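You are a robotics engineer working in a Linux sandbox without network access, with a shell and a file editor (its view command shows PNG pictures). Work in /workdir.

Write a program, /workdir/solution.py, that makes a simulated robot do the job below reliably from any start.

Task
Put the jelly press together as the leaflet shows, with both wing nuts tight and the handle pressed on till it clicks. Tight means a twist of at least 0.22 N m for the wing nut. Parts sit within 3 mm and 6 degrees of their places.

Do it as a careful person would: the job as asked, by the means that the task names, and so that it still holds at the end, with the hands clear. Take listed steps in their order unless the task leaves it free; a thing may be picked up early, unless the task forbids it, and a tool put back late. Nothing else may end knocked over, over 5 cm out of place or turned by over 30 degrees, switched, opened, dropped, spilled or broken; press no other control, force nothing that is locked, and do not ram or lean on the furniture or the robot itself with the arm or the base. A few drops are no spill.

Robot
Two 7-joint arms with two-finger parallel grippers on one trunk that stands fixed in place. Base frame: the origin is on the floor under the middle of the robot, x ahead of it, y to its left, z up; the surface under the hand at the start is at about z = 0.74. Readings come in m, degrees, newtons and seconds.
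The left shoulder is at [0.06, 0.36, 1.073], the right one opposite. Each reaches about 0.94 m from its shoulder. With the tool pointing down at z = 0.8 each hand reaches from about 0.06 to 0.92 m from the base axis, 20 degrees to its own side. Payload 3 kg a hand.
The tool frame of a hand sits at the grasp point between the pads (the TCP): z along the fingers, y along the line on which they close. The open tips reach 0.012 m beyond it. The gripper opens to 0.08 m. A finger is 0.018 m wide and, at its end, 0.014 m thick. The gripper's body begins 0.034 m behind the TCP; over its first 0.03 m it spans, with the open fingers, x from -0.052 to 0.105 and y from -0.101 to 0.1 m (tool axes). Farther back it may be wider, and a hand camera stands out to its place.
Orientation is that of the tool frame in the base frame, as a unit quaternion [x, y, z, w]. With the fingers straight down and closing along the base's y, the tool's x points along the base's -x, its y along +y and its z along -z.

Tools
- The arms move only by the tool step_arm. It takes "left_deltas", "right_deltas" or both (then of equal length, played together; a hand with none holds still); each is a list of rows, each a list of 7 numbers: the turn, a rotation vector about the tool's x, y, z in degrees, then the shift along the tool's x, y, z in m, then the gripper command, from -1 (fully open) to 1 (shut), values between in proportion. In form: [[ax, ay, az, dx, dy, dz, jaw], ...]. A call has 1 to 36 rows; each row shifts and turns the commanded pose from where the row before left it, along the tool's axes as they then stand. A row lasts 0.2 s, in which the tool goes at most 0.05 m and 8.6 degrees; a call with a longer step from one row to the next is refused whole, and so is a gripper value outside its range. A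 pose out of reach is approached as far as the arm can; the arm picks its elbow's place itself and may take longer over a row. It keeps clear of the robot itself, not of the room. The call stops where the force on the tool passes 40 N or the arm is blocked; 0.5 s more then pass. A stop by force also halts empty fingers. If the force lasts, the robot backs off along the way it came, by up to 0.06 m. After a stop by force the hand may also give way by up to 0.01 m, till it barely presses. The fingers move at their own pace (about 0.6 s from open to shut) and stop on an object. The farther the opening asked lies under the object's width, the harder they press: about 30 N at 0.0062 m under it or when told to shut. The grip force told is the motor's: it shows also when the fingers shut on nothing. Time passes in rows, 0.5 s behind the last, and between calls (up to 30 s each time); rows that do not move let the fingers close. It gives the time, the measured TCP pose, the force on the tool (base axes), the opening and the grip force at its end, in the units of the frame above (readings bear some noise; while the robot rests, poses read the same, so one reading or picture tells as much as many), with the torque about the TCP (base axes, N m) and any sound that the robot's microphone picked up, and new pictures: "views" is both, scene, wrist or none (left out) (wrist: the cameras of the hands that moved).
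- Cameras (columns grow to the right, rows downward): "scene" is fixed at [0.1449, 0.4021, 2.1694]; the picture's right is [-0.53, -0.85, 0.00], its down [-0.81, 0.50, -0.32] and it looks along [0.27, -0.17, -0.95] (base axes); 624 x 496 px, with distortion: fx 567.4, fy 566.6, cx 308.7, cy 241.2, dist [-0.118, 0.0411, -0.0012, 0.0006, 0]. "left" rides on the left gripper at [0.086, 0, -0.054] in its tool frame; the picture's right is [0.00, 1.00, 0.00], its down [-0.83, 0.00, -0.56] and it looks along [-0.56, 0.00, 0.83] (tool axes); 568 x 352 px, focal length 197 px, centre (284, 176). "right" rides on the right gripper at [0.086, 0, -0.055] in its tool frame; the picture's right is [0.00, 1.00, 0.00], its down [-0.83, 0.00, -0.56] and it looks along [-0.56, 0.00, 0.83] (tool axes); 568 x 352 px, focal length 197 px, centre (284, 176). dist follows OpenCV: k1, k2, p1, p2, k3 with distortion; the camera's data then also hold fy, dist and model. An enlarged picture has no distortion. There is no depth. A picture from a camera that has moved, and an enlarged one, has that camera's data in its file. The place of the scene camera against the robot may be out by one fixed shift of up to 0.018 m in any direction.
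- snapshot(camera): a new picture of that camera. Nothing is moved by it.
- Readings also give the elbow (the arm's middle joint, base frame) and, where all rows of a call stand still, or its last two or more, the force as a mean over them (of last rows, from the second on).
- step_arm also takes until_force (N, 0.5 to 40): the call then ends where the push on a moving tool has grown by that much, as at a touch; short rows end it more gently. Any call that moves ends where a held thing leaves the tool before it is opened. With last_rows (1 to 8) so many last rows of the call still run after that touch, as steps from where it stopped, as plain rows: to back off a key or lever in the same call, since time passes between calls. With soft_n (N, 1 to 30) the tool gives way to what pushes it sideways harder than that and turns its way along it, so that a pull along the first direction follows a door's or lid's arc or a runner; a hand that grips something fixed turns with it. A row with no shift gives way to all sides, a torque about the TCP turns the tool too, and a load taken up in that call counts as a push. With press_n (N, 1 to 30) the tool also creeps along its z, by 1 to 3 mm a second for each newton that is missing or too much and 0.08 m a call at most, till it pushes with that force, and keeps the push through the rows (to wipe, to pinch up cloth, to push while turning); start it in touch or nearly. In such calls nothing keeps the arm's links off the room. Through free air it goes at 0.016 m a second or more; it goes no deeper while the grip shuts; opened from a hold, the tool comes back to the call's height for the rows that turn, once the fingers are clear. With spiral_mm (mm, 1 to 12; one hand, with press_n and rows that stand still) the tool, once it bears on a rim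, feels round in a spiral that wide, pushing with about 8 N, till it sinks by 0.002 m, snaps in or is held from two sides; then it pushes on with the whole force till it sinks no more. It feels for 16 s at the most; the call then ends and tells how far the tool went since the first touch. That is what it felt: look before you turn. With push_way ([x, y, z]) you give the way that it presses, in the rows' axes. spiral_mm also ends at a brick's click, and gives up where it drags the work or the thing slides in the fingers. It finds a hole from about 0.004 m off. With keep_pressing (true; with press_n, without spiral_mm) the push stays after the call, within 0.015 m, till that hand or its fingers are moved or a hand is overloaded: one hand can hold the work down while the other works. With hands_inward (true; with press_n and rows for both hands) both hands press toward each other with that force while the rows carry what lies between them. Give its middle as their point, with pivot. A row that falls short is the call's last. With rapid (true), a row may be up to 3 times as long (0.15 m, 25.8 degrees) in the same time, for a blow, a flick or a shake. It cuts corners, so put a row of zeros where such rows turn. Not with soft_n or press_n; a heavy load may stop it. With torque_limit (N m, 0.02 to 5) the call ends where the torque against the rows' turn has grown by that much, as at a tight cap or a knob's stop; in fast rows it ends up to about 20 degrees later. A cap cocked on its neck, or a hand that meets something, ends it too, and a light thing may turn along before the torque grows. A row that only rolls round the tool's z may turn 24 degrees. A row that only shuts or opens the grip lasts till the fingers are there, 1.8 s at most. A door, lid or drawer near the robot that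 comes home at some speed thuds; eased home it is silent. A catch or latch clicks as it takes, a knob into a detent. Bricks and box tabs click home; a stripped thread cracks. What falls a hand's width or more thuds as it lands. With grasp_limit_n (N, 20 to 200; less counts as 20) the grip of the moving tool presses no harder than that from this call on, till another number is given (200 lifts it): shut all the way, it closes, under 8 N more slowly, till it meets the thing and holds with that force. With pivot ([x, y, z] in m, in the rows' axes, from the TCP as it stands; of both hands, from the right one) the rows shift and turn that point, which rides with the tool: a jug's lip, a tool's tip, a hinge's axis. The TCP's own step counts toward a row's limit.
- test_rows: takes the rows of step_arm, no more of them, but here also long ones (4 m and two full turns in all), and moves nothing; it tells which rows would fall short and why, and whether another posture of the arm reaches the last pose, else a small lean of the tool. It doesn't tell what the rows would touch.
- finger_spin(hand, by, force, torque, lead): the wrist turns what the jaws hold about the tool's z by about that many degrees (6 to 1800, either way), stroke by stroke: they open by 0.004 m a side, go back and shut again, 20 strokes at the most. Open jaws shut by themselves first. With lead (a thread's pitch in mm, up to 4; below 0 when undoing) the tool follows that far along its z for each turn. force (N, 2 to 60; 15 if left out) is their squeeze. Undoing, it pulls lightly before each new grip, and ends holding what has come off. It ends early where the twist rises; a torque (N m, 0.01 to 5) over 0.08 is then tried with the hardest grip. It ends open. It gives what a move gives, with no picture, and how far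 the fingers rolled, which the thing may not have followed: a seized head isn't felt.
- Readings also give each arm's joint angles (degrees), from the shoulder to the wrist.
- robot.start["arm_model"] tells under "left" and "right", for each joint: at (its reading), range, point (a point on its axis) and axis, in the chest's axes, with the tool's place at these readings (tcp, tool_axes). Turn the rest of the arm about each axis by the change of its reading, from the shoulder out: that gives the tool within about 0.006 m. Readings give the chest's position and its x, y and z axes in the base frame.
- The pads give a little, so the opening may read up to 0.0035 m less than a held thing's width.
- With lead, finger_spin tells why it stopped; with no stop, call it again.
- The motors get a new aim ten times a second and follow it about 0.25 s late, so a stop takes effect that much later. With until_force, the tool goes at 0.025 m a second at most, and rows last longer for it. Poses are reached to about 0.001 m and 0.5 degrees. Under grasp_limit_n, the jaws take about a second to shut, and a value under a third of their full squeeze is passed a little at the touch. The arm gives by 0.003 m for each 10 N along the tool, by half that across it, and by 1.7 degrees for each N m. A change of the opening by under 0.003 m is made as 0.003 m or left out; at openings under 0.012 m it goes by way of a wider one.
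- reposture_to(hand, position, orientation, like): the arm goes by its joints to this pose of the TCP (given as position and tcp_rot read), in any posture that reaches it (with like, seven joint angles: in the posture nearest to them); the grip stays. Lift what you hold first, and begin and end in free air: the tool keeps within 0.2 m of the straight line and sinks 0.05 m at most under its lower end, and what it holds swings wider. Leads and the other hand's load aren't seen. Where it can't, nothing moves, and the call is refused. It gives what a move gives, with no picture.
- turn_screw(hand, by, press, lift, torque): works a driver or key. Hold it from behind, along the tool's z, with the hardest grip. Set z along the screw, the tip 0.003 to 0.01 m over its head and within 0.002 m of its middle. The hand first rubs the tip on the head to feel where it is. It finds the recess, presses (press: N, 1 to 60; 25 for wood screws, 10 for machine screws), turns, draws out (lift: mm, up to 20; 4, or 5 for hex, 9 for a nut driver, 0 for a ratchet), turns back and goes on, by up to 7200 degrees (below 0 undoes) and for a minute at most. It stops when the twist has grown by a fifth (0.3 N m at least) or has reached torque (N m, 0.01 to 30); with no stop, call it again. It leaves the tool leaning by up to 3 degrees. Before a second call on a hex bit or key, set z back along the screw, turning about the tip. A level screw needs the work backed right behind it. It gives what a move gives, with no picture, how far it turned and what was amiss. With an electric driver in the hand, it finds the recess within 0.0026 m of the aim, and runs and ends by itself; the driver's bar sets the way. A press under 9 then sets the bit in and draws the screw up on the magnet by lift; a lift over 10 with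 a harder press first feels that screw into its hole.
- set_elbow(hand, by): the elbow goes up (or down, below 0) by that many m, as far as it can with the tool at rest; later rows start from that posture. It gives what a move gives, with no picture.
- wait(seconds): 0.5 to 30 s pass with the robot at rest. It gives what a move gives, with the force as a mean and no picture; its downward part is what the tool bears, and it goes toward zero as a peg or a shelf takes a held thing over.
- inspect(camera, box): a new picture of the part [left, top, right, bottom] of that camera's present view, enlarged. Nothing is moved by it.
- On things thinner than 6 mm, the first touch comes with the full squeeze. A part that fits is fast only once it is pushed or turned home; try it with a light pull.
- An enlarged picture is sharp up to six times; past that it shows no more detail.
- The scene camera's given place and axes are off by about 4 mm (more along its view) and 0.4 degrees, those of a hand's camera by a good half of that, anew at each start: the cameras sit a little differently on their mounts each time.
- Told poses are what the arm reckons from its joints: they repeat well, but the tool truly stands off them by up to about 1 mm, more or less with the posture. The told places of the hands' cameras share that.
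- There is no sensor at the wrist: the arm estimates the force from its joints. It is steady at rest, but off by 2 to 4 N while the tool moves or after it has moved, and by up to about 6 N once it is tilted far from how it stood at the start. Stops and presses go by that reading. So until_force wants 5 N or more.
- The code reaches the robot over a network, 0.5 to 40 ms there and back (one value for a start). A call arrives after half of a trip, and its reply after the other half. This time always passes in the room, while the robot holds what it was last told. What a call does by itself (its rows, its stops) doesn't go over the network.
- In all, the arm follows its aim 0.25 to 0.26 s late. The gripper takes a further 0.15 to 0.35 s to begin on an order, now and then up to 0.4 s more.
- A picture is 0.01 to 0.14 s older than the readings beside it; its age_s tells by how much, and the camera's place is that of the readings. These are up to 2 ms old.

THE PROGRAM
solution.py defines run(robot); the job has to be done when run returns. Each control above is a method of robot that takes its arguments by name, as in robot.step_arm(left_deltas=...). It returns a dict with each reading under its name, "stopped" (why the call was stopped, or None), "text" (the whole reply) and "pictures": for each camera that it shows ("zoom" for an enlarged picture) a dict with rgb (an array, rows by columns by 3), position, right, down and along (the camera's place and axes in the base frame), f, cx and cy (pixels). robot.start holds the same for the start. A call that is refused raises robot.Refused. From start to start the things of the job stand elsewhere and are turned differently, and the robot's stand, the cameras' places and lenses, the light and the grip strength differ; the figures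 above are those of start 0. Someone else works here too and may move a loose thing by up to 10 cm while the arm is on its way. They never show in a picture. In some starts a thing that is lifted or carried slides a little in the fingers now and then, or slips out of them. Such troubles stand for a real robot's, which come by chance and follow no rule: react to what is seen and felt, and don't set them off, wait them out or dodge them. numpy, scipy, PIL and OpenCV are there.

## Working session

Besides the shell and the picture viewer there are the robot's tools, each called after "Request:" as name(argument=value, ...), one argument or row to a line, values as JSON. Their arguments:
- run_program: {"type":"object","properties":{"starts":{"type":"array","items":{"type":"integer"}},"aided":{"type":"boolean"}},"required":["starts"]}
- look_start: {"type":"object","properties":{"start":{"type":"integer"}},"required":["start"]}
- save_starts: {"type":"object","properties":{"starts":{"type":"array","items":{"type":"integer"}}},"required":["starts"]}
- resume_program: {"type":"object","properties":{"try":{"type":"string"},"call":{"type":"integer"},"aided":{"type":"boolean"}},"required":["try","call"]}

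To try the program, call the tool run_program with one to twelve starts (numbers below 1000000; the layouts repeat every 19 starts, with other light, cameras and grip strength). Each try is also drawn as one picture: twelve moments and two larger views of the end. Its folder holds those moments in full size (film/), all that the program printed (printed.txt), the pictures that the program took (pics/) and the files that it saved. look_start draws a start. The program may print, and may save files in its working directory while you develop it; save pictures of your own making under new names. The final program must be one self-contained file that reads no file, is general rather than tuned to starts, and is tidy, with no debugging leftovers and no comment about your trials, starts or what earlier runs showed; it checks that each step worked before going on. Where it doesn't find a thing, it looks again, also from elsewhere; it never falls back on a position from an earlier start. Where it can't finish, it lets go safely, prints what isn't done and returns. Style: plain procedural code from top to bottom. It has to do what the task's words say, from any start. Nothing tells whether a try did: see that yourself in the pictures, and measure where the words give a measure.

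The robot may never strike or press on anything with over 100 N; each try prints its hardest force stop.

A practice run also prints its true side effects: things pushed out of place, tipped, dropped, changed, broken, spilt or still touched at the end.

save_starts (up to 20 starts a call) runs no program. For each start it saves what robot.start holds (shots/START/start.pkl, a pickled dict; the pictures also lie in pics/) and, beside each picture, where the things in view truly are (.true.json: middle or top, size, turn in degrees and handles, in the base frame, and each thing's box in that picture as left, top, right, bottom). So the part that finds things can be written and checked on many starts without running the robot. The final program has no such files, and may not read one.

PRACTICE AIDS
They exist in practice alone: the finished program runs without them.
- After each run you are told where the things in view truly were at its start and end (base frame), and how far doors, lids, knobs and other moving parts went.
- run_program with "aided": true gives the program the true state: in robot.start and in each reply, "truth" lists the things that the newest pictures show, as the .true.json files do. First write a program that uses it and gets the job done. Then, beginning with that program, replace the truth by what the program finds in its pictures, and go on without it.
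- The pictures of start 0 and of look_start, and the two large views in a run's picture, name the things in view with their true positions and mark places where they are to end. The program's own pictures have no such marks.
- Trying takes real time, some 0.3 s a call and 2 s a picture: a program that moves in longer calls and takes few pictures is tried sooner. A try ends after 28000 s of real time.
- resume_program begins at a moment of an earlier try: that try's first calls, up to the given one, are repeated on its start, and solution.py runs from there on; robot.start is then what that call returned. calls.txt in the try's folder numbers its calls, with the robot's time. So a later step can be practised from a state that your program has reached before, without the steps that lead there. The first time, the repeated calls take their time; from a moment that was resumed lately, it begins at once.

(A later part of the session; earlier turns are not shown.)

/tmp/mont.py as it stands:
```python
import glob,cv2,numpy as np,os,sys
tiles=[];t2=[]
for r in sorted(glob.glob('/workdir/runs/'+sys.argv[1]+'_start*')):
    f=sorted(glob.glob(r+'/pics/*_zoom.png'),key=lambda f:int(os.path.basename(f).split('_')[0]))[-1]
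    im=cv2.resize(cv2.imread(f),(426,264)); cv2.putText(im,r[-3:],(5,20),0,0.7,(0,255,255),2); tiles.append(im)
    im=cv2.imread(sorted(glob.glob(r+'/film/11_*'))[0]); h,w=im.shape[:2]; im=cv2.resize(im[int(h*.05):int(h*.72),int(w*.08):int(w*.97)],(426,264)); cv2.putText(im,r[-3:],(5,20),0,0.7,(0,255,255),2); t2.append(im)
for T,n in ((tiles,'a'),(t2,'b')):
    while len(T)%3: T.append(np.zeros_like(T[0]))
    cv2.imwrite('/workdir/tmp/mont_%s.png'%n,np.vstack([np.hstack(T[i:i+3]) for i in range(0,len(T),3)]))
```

Request:
run_program(
  starts=[312,313,314,315,316,317,318,321,323,324,325,328],
  aided=false,
)

```text
start 312: the program ran to its end; ended at 1359 s after 729 calls; force stops 0; side effects: none; picture: runs/046_start312/film.png
truly, at the start (base frame, m): press base middle [0.566, 0.077, 0.852], turned 104.0 degrees; juice cup middle [0.731, 0.298, 0.763], turned 170.0 degrees; juice pan middle [0.567, 0.337, 0.752], turned 176.0 degrees; oak stave middle [0.456, -0.193, 0.794], turned -1.0 degrees; oak stave middle [0.455, -0.255, 0.794], turned -1.0 degrees; oak stave middle [0.454, -0.317, 0.794], turned -1.0 degrees; oak stave middle [0.453, -0.379, 0.794], turned -1.0 degrees; oak stave middle [0.516, -0.194, 0.794], turned -1.0 degrees; oak stave middle [0.515, -0.256, 0.794], turned -1.0 degrees; oak stave middle [0.514, -0.318, 0.794], turned -1.0 degrees; oak stave middle [0.513, -0.38, 0.794], turned -1.0 degrees; basket hoop middle [0.676, -0.142, 0.748], turned -94.0 degrees; press ram middle [0.489, 0.515, 0.788], turned -15.0 degrees; cross beam middle [0.805, -0.434, 0.757], turned -161.0 degrees; wing nut middle [0.614, 0.54, 0.749], turned 7.0 degrees; wing nut middle [0.794, -0.074, 0.749], turned -69.0 degrees
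truly, at the end (base frame, m): press base middle [0.567, 0.077, 0.852], turned 104.0 degrees; juice cup middle [0.646, 0.096, 0.774], turned 153.0 degrees; juice pan middle [0.545, 0.07, 0.816], turned 105.0 degrees; oak stave middle [0.573, 0.043, 0.856], turned -30.0 degrees; oak stave middle [0.491, 0.09, 0.856], turned -30.0 degrees; oak stave middle [0.486, 0.055, 0.856], turned 15.0 degrees; oak stave middle [0.577, 0.079, 0.856], turned -165.0 degrees; oak stave middle [0.556, 0.107, 0.856], turned 60.0 degrees; oak stave middle [0.509, 0.026, 0.856], turned -121.0 degrees; oak stave middle [0.544, 0.022, 0.856], turned 105.0 degrees; oak stave middle [0.52, 0.112, 0.856], turned -75.0 degrees; basket hoop middle [0.532, 0.067, 0.892], turned 15.0 degrees; press ram middle [0.532, 0.068, 0.868], turned -58.0 degrees; cross beam middle [0.532, 0.068, 0.961], turned -76.0 degrees; wing nut middle [0.508, 0.159, 0.965], turned -21.0 degrees; wing nut middle [0.555, -0.025, 0.965], turned -9.0 degrees
The press is put together.

start 313: the program ran to its end; ended at 1233 s after 666 calls; force stops 0; side effects: none; picture: runs/046_start313/film.png
truly, at the start (base frame, m): press base middle [0.593, 0.109, 0.852], turned -90.0 degrees; juice cup middle [0.544, 0.458, 0.763], turned -93.0 degrees; juice pan middle [0.641, 0.322, 0.752], turned -89.0 degrees; oak stave middle [0.471, -0.135, 0.794], turned -10.0 degrees; oak stave middle [0.461, -0.196, 0.794], turned -10.0 degrees; oak stave middle [0.45, -0.257, 0.794], turned -10.0 degrees; oak stave middle [0.44, -0.318, 0.794], turned -10.0 degrees; oak stave middle [0.53, -0.145, 0.794], turned -10.0 degrees; oak stave middle [0.52, -0.206, 0.794], turned -10.0 degrees; oak stave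 middle [0.509, -0.267, 0.794], turned -10.0 degrees; oak stave middle [0.499, -0.328, 0.794], turned -10.0 degrees; basket hoop middle [0.65, -0.122, 0.748], turned 165.0 degrees; press ram middle [0.48, 0.347, 0.788], turned 121.0 degrees; cross beam middle [0.738, -0.43, 0.786], turned -130.0 degrees; wing nut middle [0.627, 0.459, 0.749], turned 164.0 degrees; wing nut middle [0.67, -0.238, 0.749], turned -114.0 degrees
truly, at the end (base frame, m): press base middle [0.593, 0.109, 0.852], turned -90.0 degrees; juice cup middle [0.512, 0.11, 0.774], turned -139.0 degrees; juice pan middle [0.616, 0.109, 0.816], turned -90.0 degrees; oak stave middle [0.63, 0.156, 0.856], turned -90.0 degrees; oak stave middle [0.663, 0.142, 0.856], turned -135.0 degrees; oak stave middle [0.596, 0.142, 0.856], turned 135.0 degrees; oak stave middle [0.583, 0.109, 0.856], turned 0.0 degrees; oak stave middle [0.663, 0.076, 0.856], turned -45.0 degrees; oak stave middle [0.63, 0.062, 0.856], turned 90.0 degrees; oak stave middle [0.677, 0.109, 0.856], turned 0.0 degrees; oak stave middle [0.596, 0.076, 0.856], turned 45.0 degrees; basket hoop middle [0.63, 0.109, 0.892], turned 135.0 degrees; press ram middle [0.629, 0.11, 0.868], turned 70.0 degrees; cross beam middle [0.631, 0.109, 0.961], turned -90.0 degrees; wing nut middle [0.63, 0.204, 0.965], turned 113.0 degrees; wing nut middle [0.63, 0.014, 0.965], turned 78.0 degrees
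Looking again: the stave slipped out of the fingers.
The press is put together.

start 314: the program ran to its end; ended at 1296 s after 729 calls; force stops 0; side effects: none; picture: runs/046_start314/film.png
truly, at the start (base frame, m): press base middle [0.541, 0.05, 0.852], turned -80.0 degrees; juice cup middle [0.377, 0.344, 0.763], turned 8.0 degrees; juice pan middle [0.55, 0.326, 0.752], turned -173.0 degrees; oak stave middle [0.37, -0.142, 0.794], turned -1.0 degrees; oak stave middle [0.369, -0.204, 0.794], turned -1.0 degrees; oak stave middle [0.368, -0.266, 0.794], turned -1.0 degrees; oak stave middle [0.368, -0.328, 0.794], turned -1.0 degrees; oak stave middle [0.43, -0.143, 0.794], turned -1.0 degrees; oak stave middle [0.429, -0.205, 0.794], turned -1.0 degrees; oak stave middle [0.428, -0.267, 0.794], turned -1.0 degrees; oak stave middle [0.428, -0.329, 0.794], turned -1.0 degrees; basket hoop middle [0.537, -0.189, 0.748], turned -114.0 degrees; press ram middle [0.627, 0.515, 0.788], turned 42.0 degrees; cross beam middle [0.53, -0.501, 0.757], turned -161.0 degrees; wing nut middle [0.378, 0.26, 0.749], turned -99.0 degrees; wing nut middle [0.526, -0.301, 0.749], turned -56.0 degrees
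truly, at the end (base frame, m): press base middle [0.541, 0.05, 0.852], turned -80.0 degrees; juice cup middle [0.461, 0.036, 0.774], turned -143.0 degrees; juice pan middle [0.563, 0.055, 0.816], turned -80.0 degrees; oak stave middle [0.615, 0.03, 0.856], turned 145.0 degrees; oak stave middle [0.603, 0.095, 0.856], turned 55.0 degrees; oak stave middle [0.55, 0.018, 0.856], turned 55.0 degrees; oak stave middle [0.623, 0.065, 0.856], turned 10.0 degrees; oak stave middle [0.568, 0.103, 0.856], turned -80.0 degrees; oak stave middle [0.585, 0.011, 0.856], turned 100.0 degrees; oak stave middle [0.538, 0.084, 0.856], turned 145.0 degrees; oak stave middle [0.53, 0.049, 0.856], turned 10.0 degrees; basket hoop middle [0.577, 0.057, 0.892], turned -80.0 degrees; press ram middle [0.577, 0.056, 0.868], turned -5.0 degrees; cross beam middle [0.578, 0.057, 0.961], turned -80.0 degrees; wing nut middle [0.56, 0.15, 0.965], turned -130.0 degrees; wing nut middle [0.594, -0.037, 0.965], turned -32.0 degrees
Looking again: the handle doesn't go in.
The press is put together.

start 315: the program ran to its end; ended at 1333 s after 725 calls; force stops 0; side effects: none; picture: runs/046_start315/film.png
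truly, at the start (base frame, m): press base middle [0.572, 0.166, 0.852], turned -179.0 degrees; juice cup middle [0.595, 0.48, 0.763], turned 80.0 degrees; juice pan middle [0.771, 0.415, 0.752], turned 86.0 degrees; oak stave middle [0.515, -0.001, 0.794], turned 4.0 degrees; oak stave middle [0.519, -0.063, 0.794], turned 4.0 degrees; oak stave middle [0.523, -0.125, 0.794], turned 4.0 degrees; oak stave middle [0.527, -0.187, 0.794], turned 4.0 degrees; oak stave middle [0.575, 0.003, 0.794], turned 4.0 degrees; oak stave middle [0.579, -0.059, 0.794], turned 4.0 degrees; oak stave middle [0.583, -0.121, 0.794], turned 4.0 degrees; oak stave middle [0.587, -0.183, 0.794], turned 4.0 degrees; basket hoop middle [0.711, -0.092, 0.748], turned -169.0 degrees; press ram middle [0.502, 0.381, 0.788], turned 98.0 degrees; cross beam middle [0.623, -0.202, 0.757], turned 17.0 degrees; wing nut middle [0.459, 0.483, 0.749], turned -27.0 degrees; wing nut middle [0.65, -0.389, 0.749], turned -8.0 degrees
truly, at the end (base frame, m): press base middle [0.572, 0.166, 0.852], turned -179.0 degrees; juice cup middle [0.57, 0.247, 0.774], turned 124.0 degrees; juice pan middle [0.573, 0.144, 0.816], turned -179.0 degrees; oak stave middle [0.574, 0.083, 0.856], turned -89.0 degrees; oak stave middle [0.541, 0.097, 0.856], turned 46.0 degrees; oak stave middle [0.54, 0.163, 0.856], turned 136.0 degrees; oak stave middle [0.527, 0.13, 0.856], turned 0.0 degrees; oak stave middle [0.573, 0.177, 0.856], turned -89.0 degrees; oak stave middle [0.606, 0.164, 0.856], turned 46.0 degrees; oak stave middle [0.607, 0.098, 0.856], turned -44.0 degrees; oak stave middle [0.621, 0.131, 0.856], turned -179.0 degrees; basket hoop middle [0.573, 0.131, 0.892], turned -179.0 degrees; press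 ram middle [0.573, 0.132, 0.868], turned 69.0 degrees; cross beam middle [0.574, 0.13, 0.961], turned -179.0 degrees; wing nut middle [0.478, 0.127, 0.965], turned -93.0 degrees; wing nut middle [0.668, 0.132, 0.965], turned 168.0 degrees
Looking again: the nut isn't between the fingers.
The press is put together.

start 316: the program ran to its end; ended at 1688 s after 864 calls; force stops 0; side effects: none; picture: runs/046_start316/film.png
truly, at the start (base frame, m): press base middle [0.593, 0.152, 0.852], turned -175.0 degrees; juice cup middle [0.398, 0.105, 0.763], turned -114.0 degrees; juice pan middle [0.548, 0.408, 0.752], turned 84.0 degrees; oak stave middle [0.325, -0.065, 0.794], turned 6.0 degrees; oak stave middle [0.331, -0.127, 0.794], turned 6.0 degrees; oak stave middle [0.338, -0.188, 0.794], turned 6.0 degrees; oak stave middle [0.345, -0.25, 0.794], turned 6.0 degrees; oak stave middle [0.384, -0.059, 0.794], turned 6.0 degrees; oak stave middle [0.391, -0.12, 0.794], turned 6.0 degrees; oak stave middle [0.398, -0.182, 0.794], turned 6.0 degrees; oak stave middle [0.405, -0.243, 0.794], turned 6.0 degrees; basket hoop middle [0.528, -0.142, 0.748], turned -108.0 degrees; press ram middle [0.627, 0.598, 0.788], turned 56.0 degrees; cross beam middle [0.658, -0.361, 0.782], turned 145.0 degrees; wing nut middle [0.385, 0.251, 0.749], turned 169.0 degrees; wing nut middle [0.318, 0.157, 0.749], turned -55.0 degrees
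truly, at the end (base frame, m): press base middle [0.593, 0.152, 0.852], turned -175.0 degrees; juice cup middle [0.585, 0.233, 0.774], turned 74.0 degrees; juice pan middle [0.596, 0.13, 0.816], turned -175.0 degrees; oak stave middle [0.601, 0.07, 0.856], turned 95.0 degrees; oak stave middle [0.567, 0.081, 0.856], turned 50.0 degrees; oak stave middle [0.55, 0.113, 0.856], turned 5.0 degrees; oak stave middle [0.593, 0.164, 0.856], turned 95.0 degrees; oak stave middle [0.561, 0.147, 0.856], turned 140.0 degrees; oak stave middle [0.633, 0.087, 0.856], turned 140.0 degrees; oak stave middle [0.627, 0.153, 0.856], turned 50.0 degrees; oak stave middle [0.643, 0.121, 0.856], turned -175.0 degrees; basket hoop middle [0.597, 0.117, 0.892], turned -85.0 degrees; press ram middle [0.597, 0.118, 0.868], turned 4.0 degrees; cross beam middle [0.597, 0.117, 0.961], turned -175.0 degrees; wing nut middle [0.691, 0.124, 0.965], turned -81.0 degrees; wing nut middle [0.502, 0.108, 0.965], turned -173.0 degrees
Looking again: the pan isn't between the fingers.
Looking again: the left hand didn't get through.
Looking again: the nut slipped out of the fingers.
Looking again: the right hand didn't get through.
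Looking again: the nut slipped out of the fingers.
Looking again: the left hand didn't get through.
Looking again: the nut slipped out of the fingers.
Looking again: the right hand didn't get through.
Looking again: the nut slipped out of the fingers.
The press is put together.

start 317: the program ran to its end; ended at 1113 s after 601 calls; force stops 0; side effects: none; picture: runs/046_start317/film.png
truly, at the start (base frame, m): press base middle [0.59, 0.085, 0.852], turned -92.0 degrees; juice cup middle [0.4, 0.401, 0.763], turned -88.0 degrees; juice pan middle [0.566, 0.335, 0.752], turned 166.0 degrees; oak stave middle [0.337, -0.002, 0.794], turned -5.0 degrees; oak stave middle [0.332, -0.064, 0.794], turned -5.0 degrees; oak stave middle [0.326, -0.126, 0.794], turned -5.0 degrees; oak stave middle [0.321, -0.188, 0.794], turned -5.0 degrees; oak stave middle [0.397, -0.008, 0.794], turned -5.0 degrees; oak stave middle [0.391, -0.069, 0.794], turned -5.0 degrees; oak stave middle [0.386, -0.131, 0.794], turned -5.0 degrees; oak stave middle [0.381, -0.193, 0.794], turned -5.0 degrees; basket hoop middle [0.523, -0.115, 0.748], turned -90.0 degrees; press ram middle [0.344, 0.557, 0.788], turned -89.0 degrees; cross beam middle [0.433, -0.405, 0.781], turned -178.0 degrees; wing nut middle [0.584, 0.589, 0.749], turned -15.0 degrees; wing nut middle [0.466, -0.214, 0.749], turned -108.0 degrees
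truly, at the end (base frame, m): press base middle [0.59, 0.085, 0.852], turned -92.0 degrees; juice cup middle [0.509, 0.087, 0.774], turned -107.0 degrees; juice pan middle [0.614, 0.084, 0.816], turned -92.0 degrees; oak stave middle [0.629, 0.131, 0.856], turned -91.0 degrees; oak stave middle [0.674, 0.082, 0.856], turned -2.0 degrees; oak stave middle [0.595, 0.118, 0.856], turned 133.0 degrees; oak stave middle [0.58, 0.085, 0.856], turned -2.0 degrees; oak stave middle [0.626, 0.037, 0.856], turned 88.0 degrees; oak stave middle [0.659, 0.05, 0.856], turned 133.0 degrees; oak stave middle [0.661, 0.116, 0.856], turned 43.0 degrees; oak stave middle [0.593, 0.052, 0.856], turned 43.0 degrees; basket hoop middle [0.627, 0.084, 0.892], turned -137.0 degrees; press ram middle [0.627, 0.084, 0.868], turned -153.0 degrees; cross beam middle [0.627, 0.083, 0.961], turned -92.0 degrees; wing nut middle [0.63, 0.179, 0.965], turned 114.0 degrees; wing nut middle [0.624, -0.011, 0.965], turned 92.0 degrees
The press is put together.

start 318: the program ran to its end; ended at 1145 s after 616 calls; force stops 0; side effects: none; picture: runs/046_start318/film.png
truly, at the start (base frame, m): press base middle [0.477, 0.081, 0.852], turned 176.0 degrees; juice cup middle [0.309, 0.283, 0.763], turned 79.0 degrees; juice pan middle [0.483, 0.52, 0.752], turned -40.0 degrees; oak stave middle [0.336, -0.092, 0.794], turned -7.0 degrees; oak stave middle [0.328, -0.153, 0.794], turned -7.0 degrees; oak stave middle [0.321, -0.215, 0.794], turned -7.0 degrees; oak stave middle [0.313, -0.276, 0.794], turned -7.0 degrees; oak stave middle [0.395, -0.099, 0.794], turned -7.0 degrees; oak stave middle [0.388, -0.16, 0.794], turned -7.0 degrees; oak stave middle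 [0.38, -0.222, 0.794], turned -7.0 degrees; oak stave middle [0.373, -0.283, 0.794], turned -7.0 degrees; basket hoop middle [0.525, -0.133, 0.748], turned 18.0 degrees; press ram middle [0.689, 0.519, 0.788], turned 99.0 degrees; cross beam middle [0.565, -0.393, 0.757], turned 42.0 degrees; wing nut middle [0.593, 0.324, 0.749], turned -89.0 degrees; wing nut middle [0.683, -0.177, 0.749], turned -133.0 degrees
truly, at the end (base frame, m): press base middle [0.477, 0.081, 0.852], turned 176.0 degrees; juice cup middle [0.483, 0.163, 0.774], turned 122.0 degrees; juice pan middle [0.475, 0.057, 0.816], turned 176.0 degrees; oak stave middle [0.438, 0.013, 0.856], turned 41.0 degrees; oak stave middle [0.505, 0.008, 0.856], turned 131.0 degrees; oak stave middle [0.471, -0.003, 0.856], turned 86.0 degrees; oak stave middle [0.477, 0.091, 0.856], turned 86.0 degrees; oak stave middle [0.521, 0.04, 0.856], turned 176.0 degrees; oak stave middle [0.427, 0.047, 0.856], turned -3.0 degrees; oak stave middle [0.509, 0.075, 0.856], turned 42.0 degrees; oak stave middle [0.443, 0.079, 0.856], turned 131.0 degrees; basket hoop middle [0.474, 0.044, 0.892], turned 131.0 degrees; press ram middle [0.474, 0.044, 0.868], turned 49.0 degrees; cross beam middle [0.474, 0.045, 0.961], turned 176.0 degrees; wing nut middle [0.379, 0.052, 0.965], turned 87.0 degrees; wing nut middle [0.569, 0.038, 0.965], turned -81.0 degrees
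The press is put together.

start 321: the program ran to its end; ended at 1691 s after 872 calls; force stops 0; side effects: none; picture: runs/046_start321/film.png
truly, at the start (base frame, m): press base middle [0.513, 0.002, 0.852], turned -89.0 degrees; juice cup middle [0.357, 0.456, 0.763], turned -105.0 degrees; juice pan middle [0.566, 0.226, 0.752], turned -99.0 degrees; oak stave middle [0.31, -0.179, 0.794], turned 1.0 degrees; oak stave middle [0.311, -0.241, 0.794], turned 1.0 degrees; oak stave middle [0.313, -0.303, 0.794], turned 1.0 degrees; oak stave middle [0.314, -0.365, 0.794], turned 1.0 degrees; oak stave middle [0.37, -0.178, 0.794], turned 1.0 degrees; oak stave middle [0.371, -0.24, 0.794], turned 1.0 degrees; oak stave middle [0.373, -0.302, 0.794], turned 1.0 degrees; oak stave middle [0.374, -0.363, 0.794], turned 1.0 degrees; basket hoop middle [0.526, -0.246, 0.748], turned -59.0 degrees; press ram middle [0.57, 0.449, 0.788], turned -52.0 degrees; cross beam middle [0.732, -0.538, 0.757], turned -163.0 degrees; wing nut middle [0.396, 0.168, 0.749], turned 101.0 degrees; wing nut middle [0.703, -0.069, 0.749], turned 108.0 degrees
truly, at the end (base frame, m): press base middle [0.514, 0.002, 0.852], turned -90.0 degrees; juice cup middle [0.432, 0.002, 0.774], turned 75.0 degrees; juice pan middle [0.536, 0.002, 0.816], turned -90.0 degrees; oak stave middle [0.517, 0.035, 0.856], turned 135.0 degrees; oak stave middle [0.597, 0.002, 0.856], turned 1.0 degrees; oak stave middle [0.55, 0.049, 0.856], turned -89.0 degrees; oak stave middle [0.503, 0.001, 0.856], turned 0.0 degrees; oak stave middle [0.517, -0.032, 0.856], turned 45.0 degrees; oak stave middle [0.583, 0.035, 0.856], turned 45.0 degrees; oak stave middle [0.583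, -0.031, 0.856], turned 135.0 degrees; oak stave middle [0.55, -0.045, 0.856], turned 90.0 degrees; basket hoop middle [0.55, 0.001, 0.892], turned 45.0 degrees; press ram middle [0.55, 0.003, 0.868], turned -109.0 degrees; cross beam middle [0.55, 0.002, 0.961], turned 90.0 degrees; wing nut middle [0.551, -0.093, 0.965], turned -18.0 degrees; wing nut middle [0.55, 0.097, 0.965], turned -152.0 degrees
Looking again: the hoop slipped out of the fingers.
Looking again: the nut isn't between the fingers.
Looking again: the right arm was stopped on its way.
Looking again: the nut slipped out of the fingers.
Looking again: the right arm was stopped on its way.
Looking again: the nut slipped out of the fingers.
Looking again: the left arm was stopped on its way.
Looking again: the nut isn't as it was.
The press is put together.

start 323: the program ran to its end; ended at 1277 s after 683 calls; force stops 0; side effects: none; picture: runs/046_start323/film.png
truly, at the start (base frame, m): press base middle [0.729, 0.16, 0.852], turned -89.0 degrees; juice cup middle [0.495, 0.428, 0.763], turned 120.0 degrees; juice pan middle [0.759, 0.42, 0.752], turned -174.0 degrees; oak stave middle [0.475, -0.057, 0.794], turned 2.0 degrees; oak stave middle [0.478, -0.119, 0.794], turned 2.0 degrees; oak stave middle [0.48, -0.181, 0.794], turned 2.0 degrees; oak stave middle [0.482, -0.243, 0.794], turned 2.0 degrees; oak stave middle [0.535, -0.055, 0.794], turned 2.0 degrees; oak stave middle [0.538, -0.117, 0.794], turned 2.0 degrees; oak stave middle [0.54, -0.179, 0.794], turned 2.0 degrees; oak stave middle [0.542, -0.241, 0.794], turned 2.0 degrees; basket hoop middle [0.72, -0.066, 0.748], turned -105.0 degrees; press ram middle [0.511, 0.549, 0.788], turned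 83.0 degrees; cross beam middle [0.7, -0.316, 0.793], turned -41.0 degrees; wing nut middle [0.859, 0.561, 0.749], turned -10.0 degrees; wing nut middle [0.667, -0.177, 0.749], turned 37.0 degrees
truly, at the end (base frame, m): press base middle [0.729, 0.159, 0.852], turned -89.0 degrees; juice cup middle [0.648, 0.157, 0.774], turned 77.0 degrees; juice pan middle [0.752, 0.16, 0.816], turned -89.0 degrees; oak stave middle [0.732, 0.192, 0.856], turned 136.0 degrees; oak stave middle [0.799, 0.127, 0.856], turned -44.0 degrees; oak stave middle [0.766, 0.113, 0.856], turned 91.0 degrees; oak stave middle [0.765, 0.207, 0.856], turned 91.0 degrees; oak stave middle [0.733, 0.126, 0.856], turned 46.0 degrees; oak stave middle [0.798, 0.193, 0.856], turned 46.0 degrees; oak stave middle [0.812, 0.16, 0.856], turned 1.0 degrees; oak stave middle [0.718, 0.159, 0.856], turned 1.0 degrees; basket hoop middle [0.765, 0.16, 0.892], turned -134.0 degrees; press ram middle [0.764, 0.159, 0.868], turned 11.0 degrees; cross beam middle [0.766, 0.16, 0.961], turned 91.0 degrees; wing nut middle [0.768, 0.065, 0.965], turned -70.0 degrees; wing nut middle [0.764, 0.255, 0.965], turned -85.0 degrees
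The press is put together.

start 324: the program ran to its end; ended at 1331 s after 714 calls; force stops 0; side effects: none; picture: runs/046_start324/film.png
truly, at the start (base frame, m): press base middle [0.652, 0.0, 0.852], turned -90.0 degrees; juice cup middle [0.481, 0.051, 0.763], turned 46.0 degrees; juice pan middle [0.717, 0.27, 0.752], turned 155.0 degrees; oak stave middle [0.488, -0.168, 0.794], turned -2.0 degrees; oak stave middle [0.486, -0.23, 0.794], turned -2.0 degrees; oak stave middle [0.484, -0.292, 0.794], turned -2.0 degrees; oak stave middle [0.481, -0.354, 0.794], turned -2.0 degrees; oak stave middle [0.548, -0.17, 0.794], turned -2.0 degrees; oak stave middle [0.546, -0.232, 0.794], turned -2.0 degrees; oak stave middle [0.543, -0.294, 0.794], turned -2.0 degrees; oak stave middle [0.541, -0.356, 0.794], turned -2.0 degrees; basket hoop middle [0.679, -0.209, 0.748], turned -85.0 degrees; press ram middle [0.546, 0.275, 0.788], turned -159.0 degrees; cross beam middle [0.747, -0.475, 0.781], turned -169.0 degrees; wing nut middle [0.73, 0.462, 0.749], turned 149.0 degrees; wing nut middle [0.752, -0.329, 0.749], turned -134.0 degrees
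truly, at the end (base frame, m): press base middle [0.652, 0.0, 0.852], turned -88.0 degrees; juice cup middle [0.57, -0.002, 0.774], turned 33.0 degrees; juice pan middle [0.674, 0.0, 0.816], turned -88.0 degrees; oak stave middle [0.686, 0.048, 0.856], turned -88.0 degrees; oak stave middle [0.655, -0.034, 0.856], turned 46.0 degrees; oak stave middle [0.734, 0.002, 0.856], turned 3.0 degrees; oak stave middle [0.64, 0.0, 0.856], turned 1.0 degrees; oak stave middle [0.721, -0.031, 0.856], turned -43.0 degrees; oak stave middle [0.689, -0.046, 0.856], turned 92.0 degrees; oak stave middle [0.72, 0.035, 0.856], turned -134.0 degrees; oak stave middle [0.653, 0.033, 0.856], turned -43.0 degrees; basket hoop middle [0.687, 0.0, 0.892], turned -44.0 degrees; press ram middle [0.687, 0.0, 0.868], turned -124.0 degrees; cross beam middle [0.688, 0.001, 0.961], turned -88.0 degrees; wing nut middle [0.686, 0.095, 0.965], turned -89.0 degrees; wing nut middle [0.691, -0.094, 0.965], turned -121.0 degrees
Looking again: the stave slipped out of the fingers.
Looking again: the ram slipped out of the fingers.
Looking again: the nut isn't between the fingers.
The press is put together.

start 325: the program ran to its end; ended at 1148 s after 611 calls; force stops 0; side effects: none; picture: runs/046_start325/film.png
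truly, at the start (base frame, m): press base middle [0.604, 0.183, 0.852], turned 1.0 degrees; juice cup middle [0.422, 0.246, 0.763], turned -16.0 degrees; juice pan middle [0.542, 0.465, 0.752], turned -13.0 degrees; oak stave middle [0.37, -0.036, 0.794], turned 11.0 degrees; oak stave middle [0.382, -0.097, 0.794], turned 11.0 degrees; oak stave middle [0.394, -0.157, 0.794], turned 11.0 degrees; oak stave middle [0.405, -0.218, 0.794], turned 11.0 degrees; oak stave middle [0.429, -0.024, 0.794], turned 11.0 degrees; oak stave middle [0.441, -0.085, 0.794], turned 11.0 degrees; oak stave middle [0.452, -0.146, 0.794], turned 11.0 degrees; oak stave middle [0.464, -0.207, 0.794], turned 11.0 degrees; basket hoop middle [0.574, -0.111, 0.748], turned -98.0 degrees; press ram middle [0.384, 0.449, 0.788], turned -7.0 degrees; cross beam middle [0.73, -0.219, 0.781], turned 96.0 degrees; wing nut middle [0.712, 0.407, 0.749], turned -29.0 degrees; wing nut middle [0.344, -0.317, 0.749], turned 120.0 degrees
truly, at the end (base frame, m): press base middle [0.604, 0.183, 0.852], turned 1.0 degrees; juice cup middle [0.606, 0.101, 0.774], turned 49.0 degrees; juice pan middle [0.603, 0.205, 0.816], turned 1.0 degrees; oak stave middle [0.57, 0.185, 0.856], turned 45.0 degrees; oak stave middle [0.636, 0.253, 0.856], turned 45.0 degrees; oak stave middle [0.603, 0.266, 0.856], turned 91.0 degrees; oak stave middle [0.603, 0.172, 0.856], turned 91.0 degrees; oak stave middle [0.637, 0.186, 0.856], turned 136.0 degrees; oak stave middle [0.57, 0.252, 0.856], turned -44.0 degrees; oak stave middle [0.556, 0.218, 0.856], turned 0.0 degrees; oak stave middle [0.65, 0.219, 0.856], turned -180.0 degrees; basket hoop middle [0.603, 0.219, 0.892], turned -44.0 degrees; press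 ram middle [0.603, 0.22, 0.868], turned -52.0 degrees; cross beam middle [0.603, 0.219, 0.961], turned 1.0 degrees; wing nut middle [0.699, 0.221, 0.965], turned 121.0 degrees; wing nut middle [0.509, 0.218, 0.965], turned -88.0 degrees
Looking again: the left arm was stopped on its way.
Looking again: the nut slipped out of the fingers.
The press is put together.

start 328: the program ran to its end; ended at 1492 s after 659 calls; force stops 0; side effects: none; picture: runs/046_start328/film.png
truly, at the start (base frame, m): press base middle [0.562, 0.144, 0.852], turned -84.0 degrees; juice cup middle [0.761, 0.242, 0.763], turned 160.0 degrees; juice pan middle [0.685, 0.434, 0.752], turned -88.0 degrees; oak stave middle [0.469, -0.051, 0.794], turned 0.0 degrees; oak stave middle [0.47, -0.113, 0.794], turned 0.0 degrees; oak stave middle [0.47, -0.175, 0.794], turned 0.0 degrees; oak stave middle [0.47, -0.237, 0.794], turned 0.0 degrees; oak stave middle [0.529, -0.051, 0.794], turned 0.0 degrees; oak stave middle [0.53, -0.113, 0.794], turned 0.0 degrees; oak stave middle [0.53, -0.175, 0.794], turned 0.0 degrees; oak stave middle [0.53, -0.237, 0.794], turned 0.0 degrees; basket hoop middle [0.64, -0.108, 0.748], turned 173.0 degrees; press ram middle [0.432, 0.354, 0.788], turned -91.0 degrees; cross beam middle [0.518, -0.35, 0.781], turned -177.0 degrees; wing nut middle [0.836, 0.558, 0.749], turned 24.0 degrees; wing nut middle [0.772, -0.024, 0.749], turned 143.0 degrees
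truly, at the end (base frame, m): press base middle [0.562, 0.144, 0.852], turned -84.0 degrees; juice cup middle [0.481, 0.135, 0.774], turned 151.0 degrees; juice pan middle [0.584, 0.146, 0.816], turned -84.0 degrees; oak stave middle [0.603, 0.101, 0.856], turned 97.0 degrees; oak stave middle [0.627, 0.185, 0.856], turned 52.0 degrees; oak stave middle [0.561, 0.177, 0.856], turned 142.0 degrees; oak stave middle [0.644, 0.153, 0.856], turned 7.0 degrees; oak stave middle [0.634, 0.119, 0.856], turned -39.0 degrees; oak stave middle [0.592, 0.195, 0.856], turned -84.0 degrees; oak stave middle [0.569, 0.111, 0.856], turned 51.0 degrees; oak stave middle [0.551, 0.142, 0.856], turned 6.0 degrees; basket hoop middle [0.598, 0.147, 0.892], turned -129.0 degrees; press ram middle [0.597, 0.147, 0.868], turned -132.0 degrees; cross beam middle [0.597, 0.149, 0.962], turned 96.0 degrees; wing nut middle [0.836, 0.558, 0.749], turned 24.0 degrees; wing nut middle [0.772, -0.024, 0.749], turned 143.0 degrees
Looking again: the stave slipped out of the fingers.
Looking again: the hoop slipped out of the fingers.
Looking again: the beam slipped out of the fingers.
Looking again: the beam isn't in sight.
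Looking again: the beam isn't in sight.
Looking again: the beam isn't in sight.
Looking again: the beam isn't in sight.
Not done: beam, nut, nut, handle
```

View /workdir/runs/046_start328/film.png

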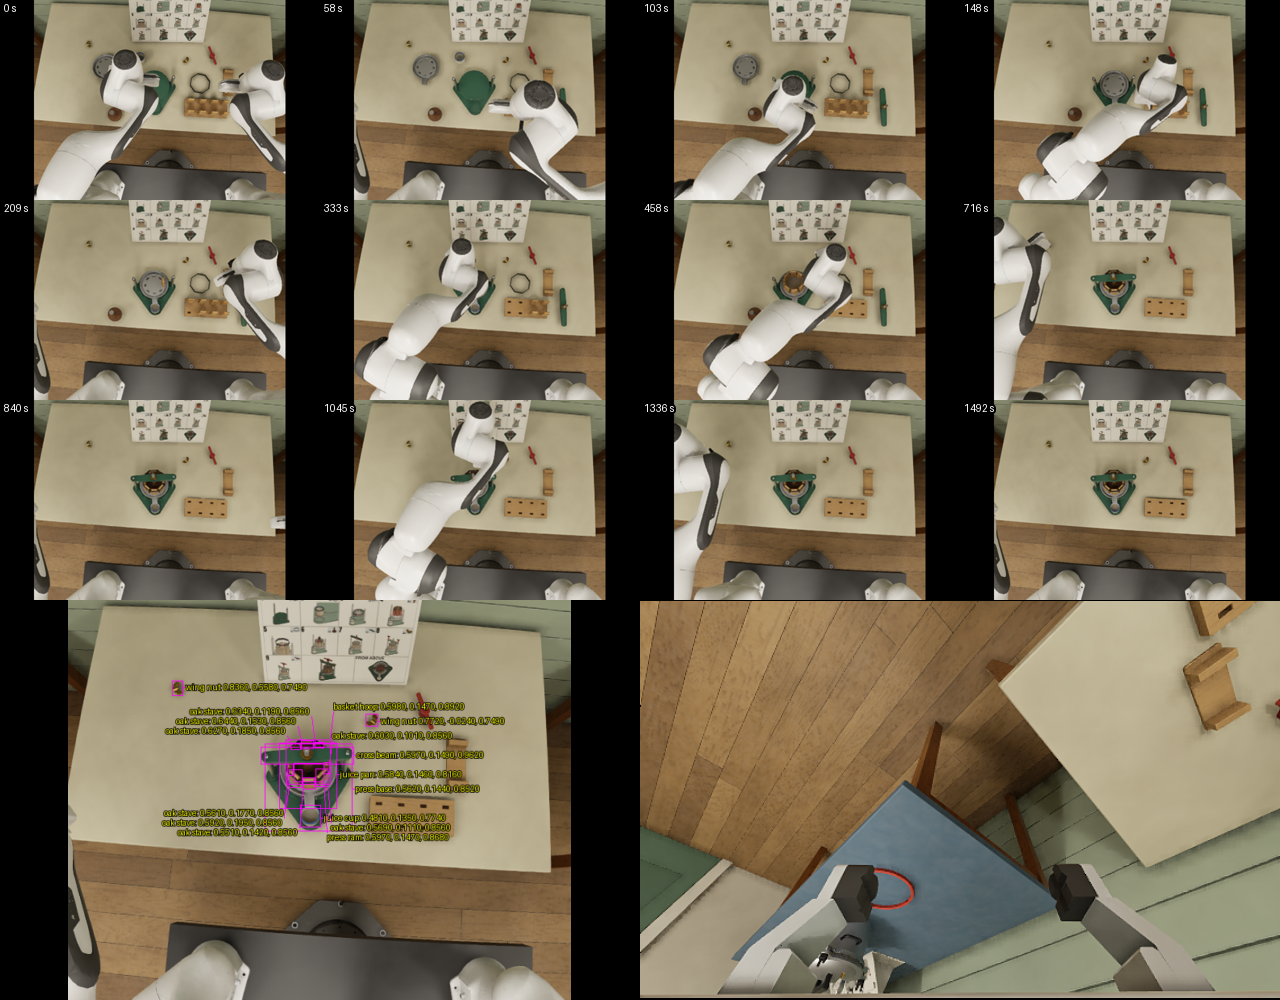

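```bash
cd /workdir; python /tmp/mont.py 046; sed -n 395,480p runs/046_start328/calls.txt | paste - - - -; ls runs/046_start328/pics | grep png | sort -n | tail -95 | tr '\n' ' '; sed -n 720,745p solution.py; cat dev/devpart.py | sed -n 30,120p
```

```text
395 625.2 s snapshot	396 628.1 s reposture_to	397 628.1 s snapshot	398 638.1 s inspect
399 641.1 s reposture_to	400 643.8 s reposture_to	401 645.6 s reposture_to	402 648.1 s reposture_to
403 648.1 s inspect	404 649.7 s reposture_to	405 649.8 s inspect	406 651.2 s reposture_to
407 651.3 s inspect	408 677.8 s step_arm	409 679.6 s reposture_to	410 679.7 s snapshot
411 683.0 s reposture_to	412 683.1 s snapshot	413 683.9 s step_arm	414 686.1 s reposture_to
415 687.8 s reposture_to	416 689.8 s reposture_to	417 689.9 s snapshot	418 693.2 s reposture_to
419 693.2 s snapshot	420 709.9 s inspect	421 711.5 s reposture_to	422 713.3 s reposture_to
423 715.9 s reposture_to	424 717.7 s reposture_to	425 717.7 s inspect	426 720.1 s reposture_to
427 720.2 s inspect	428 722.2 s reposture_to	429 722.2 s inspect	430 749.6 s step_arm
431 751.6 s reposture_to	432 753.5 s reposture_to	433 753.5 s snapshot	434 756.3 s reposture_to
435 756.3 s snapshot	436 757.1 s step_arm	437 759.6 s reposture_to	438 761.3 s reposture_to
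439 762.9 s reposture_to	440 763.0 s snapshot	441 765.7 s reposture_to	442 765.8 s snapshot
443 784.4 s inspect	444 786.5 s reposture_to	445 789.0 s reposture_to	446 790.7 s reposture_to
447 793.2 s reposture_to	448 793.2 s inspect	449 795.2 s reposture_to	450 795.2 s inspect
451 797.7 s reposture_to	452 797.7 s inspect	453 825.7 s step_arm	454 827.4 s reposture_to
455 829.0 s reposture_to	456 829.1 s snapshot	457 831.9 s reposture_to	458 831.9 s snapshot
459 833.5 s step_arm	460 836.3 s reposture_to	461 838.2 s reposture_to	462 840.2 s reposture_to
463 840.3 s snapshot	464 842.5 s reposture_to	465 842.5 s snapshot	466 852.0 s inspect
467 854.4 s reposture_to	468 856.5 s reposture_to	469 859.1 s reposture_to	470 861.6 s reposture_to
471 861.6 s inspect	472 863.9 s reposture_to	473 863.9 s inspect	474 865.5 s reposture_to
475 865.6 s inspect	476 891.6 s step_arm	477 894.2 s reposture_to	478 894.2 s snapshot
479 898.3 s reposture_to	480 898.4 s snapshot		
435_left.png 440_right.png 442_right.png 443_zoom.png 449_zoom.png 451_zoom.png 453_zoom.png 457_left.png 459_left.png 464_right.png 466_right.png 467_zoom.png 473_zoom.png 475_zoom.png 477_zoom.png 481_left.png 484_left.png 489_right.png 491_right.png 492_zoom.png 497_zoom.png 499_zoom.png 502_zoom.png 506_left.png 508_left.png 514_right.png 516_right.png 517_zoom.png 522_zoom.png 524_zoom.png 526_zoom.png 530_left.png 532_left.png 537_right.png 539_right.png 540_zoom.png 545_zoom.png 547_zoom.png 549_zoom.png 554_left.png 556_left.png 561_right.png 563_right.png 564_zoom.png 569_zoom.png 571_zoom.png 573_zoom.png 578_left.png 580_left.png 585_right.png 587_right.png 588_zoom.png 593_zoom.png 595_zoom.png 597_zoom.png 601_left.png 603_left.png 608_right.png 610_right.png 611_zoom.png 616_zoom.png 618_zoom.png 620_zoom.png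 625_left.png 627_left.png 632_right.png 634_right.png 635_zoom.png 640_zoom.png 642_zoom.png 644_zoom.png 649_left.png 651_left.png 656_right.png 658_right.png 659_zoom.png 664_zoom.png 666_zoom.png 668_zoom.png 671_left.png 674_left.png 679_right.png 681_right.png 682_zoom.png 687_zoom.png 689_zoom.png 691_zoom.png 696_left.png 698_left.png 703_right.png 705_right.png 706_zoom.png 711_zoom.png 713_zoom.png 715_zoom.png                   for pose in distinct(found, points) for ground in grounds]
    for pose in distinct([(score(pose), pose) for pose in poses], points):
        for play, trust in (((0.0005, 0.1, 0.1), 1.04), ((0.006, 8, 8), 1), ((0.003, 4, 4), 1)):
            pose, support = fit(views, shape, pose, cover, [0.01, 0.01, *play, 8], 0.003)
            matches.append(SimpleNamespace(pose=pose, support=support, score=trust * score(pose)))
    return max(matches, key=lambda match: match.score)


# ---------------------------------------------------------------- the kinds of things, and how to hold them

X, Y, Z = np.eye(3)


def leans(most, least=0):
    return [lean for lean in range(-most, most + 1, 15) if abs(lean) >= least]


def make_grasp(pose, point, width, opening, cost, lying=0, final=True, blind=False, nudge=(0, 0, 0), give=0.005):
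    """A pose of the tool in a thing's frame, with the point between the pads.

    lying: what it costs more unless the thing is upright. final: whether it will do for fitting the thing.
    blind: whether the thing then hides its seat from the camera. give: by how much the width may fall short.
    nudge: a way in which the fingers slide till their edges bear on the thing."""
    return SimpleNamespace(pose=pose, point=point, width=width, opening=opening, cost=cost, lying=lying, final=final,
                           blind=blind, nudge=np.array(nudge), give=give)

    p["side"], p["mount"], p["white"], p["pivot"] = arm.side, arm.mount, arm.white, arm.pivot
    p["things"] = [(t.kind.name, t.pose, t.found, t.host and t.host.kind.name, t.seat, t is arm.load) for t in job.things]
    pickle.dump(p, open(f"p{COUNT.calls:04d}.pkl", "wb"))
def sketch(job, views, name):
    from PIL import Image
    for v in views:
        im = cv2.resize(v.rgb, None, fx=1.5, fy=1.5, interpolation=cv2.INTER_CUBIC)
        for t in job.things:
            if t.found and in_picture(v, project(v, apply(t.pose, t.shape.points))[0]).any():
                p = project(v, edge_points(v, t.shape, t.pose, cover_of(job, [t]), 3)[0])[0]
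                p = np.round((p + .5) * 1.5 - .5).astype(int); im[p[:, 1], p[:, 0]] = (255, 0, 255)
        cv2.putText(im, f"{v.number} {name}", (3, 14), 0, 0.5, (255, 255, 0))
        Image.fromarray(im).save(f"s{v.number:04d}_{name}.jpg", quality=92)
def checkpoint(job):
    if not hasattr(COUNT, "start"):
        COUNT.start = {k: v for k, v in job.robot.start.items() if k != "truth"}
        COUNT.start["pictures"] = {c: dict(p, rgb=np.zeros_like(p["rgb"])) for c, p in COUNT.start["pictures"].items()}
    index = lambda items, x: next((k for k, y in enumerate(items) if y is x), None)
    S = dict(start=COUNT.start, outline=job.outline, now={k: v for k, v in job.now.items() if k not in ("arm_model", "pictures", "truth")},
             things=[dict({k: v for k, v in t.__dict__.items() if k not in ("kind", "shape", "grasps")}, host=index(job.things, t.host)) for t in job.things],
             arms=[dict(mount=a.mount, pivot=a.pivot, white=a.white, calibrated=a.calibrated, jaw=a.jaw, grip=a.grip, load=index(job.things, a.load), grasp=a.grasp) for a in job.arms])
    pickle.dump(S, open(f"c{COUNT.calls:04d}.pkl", "wb"))
```

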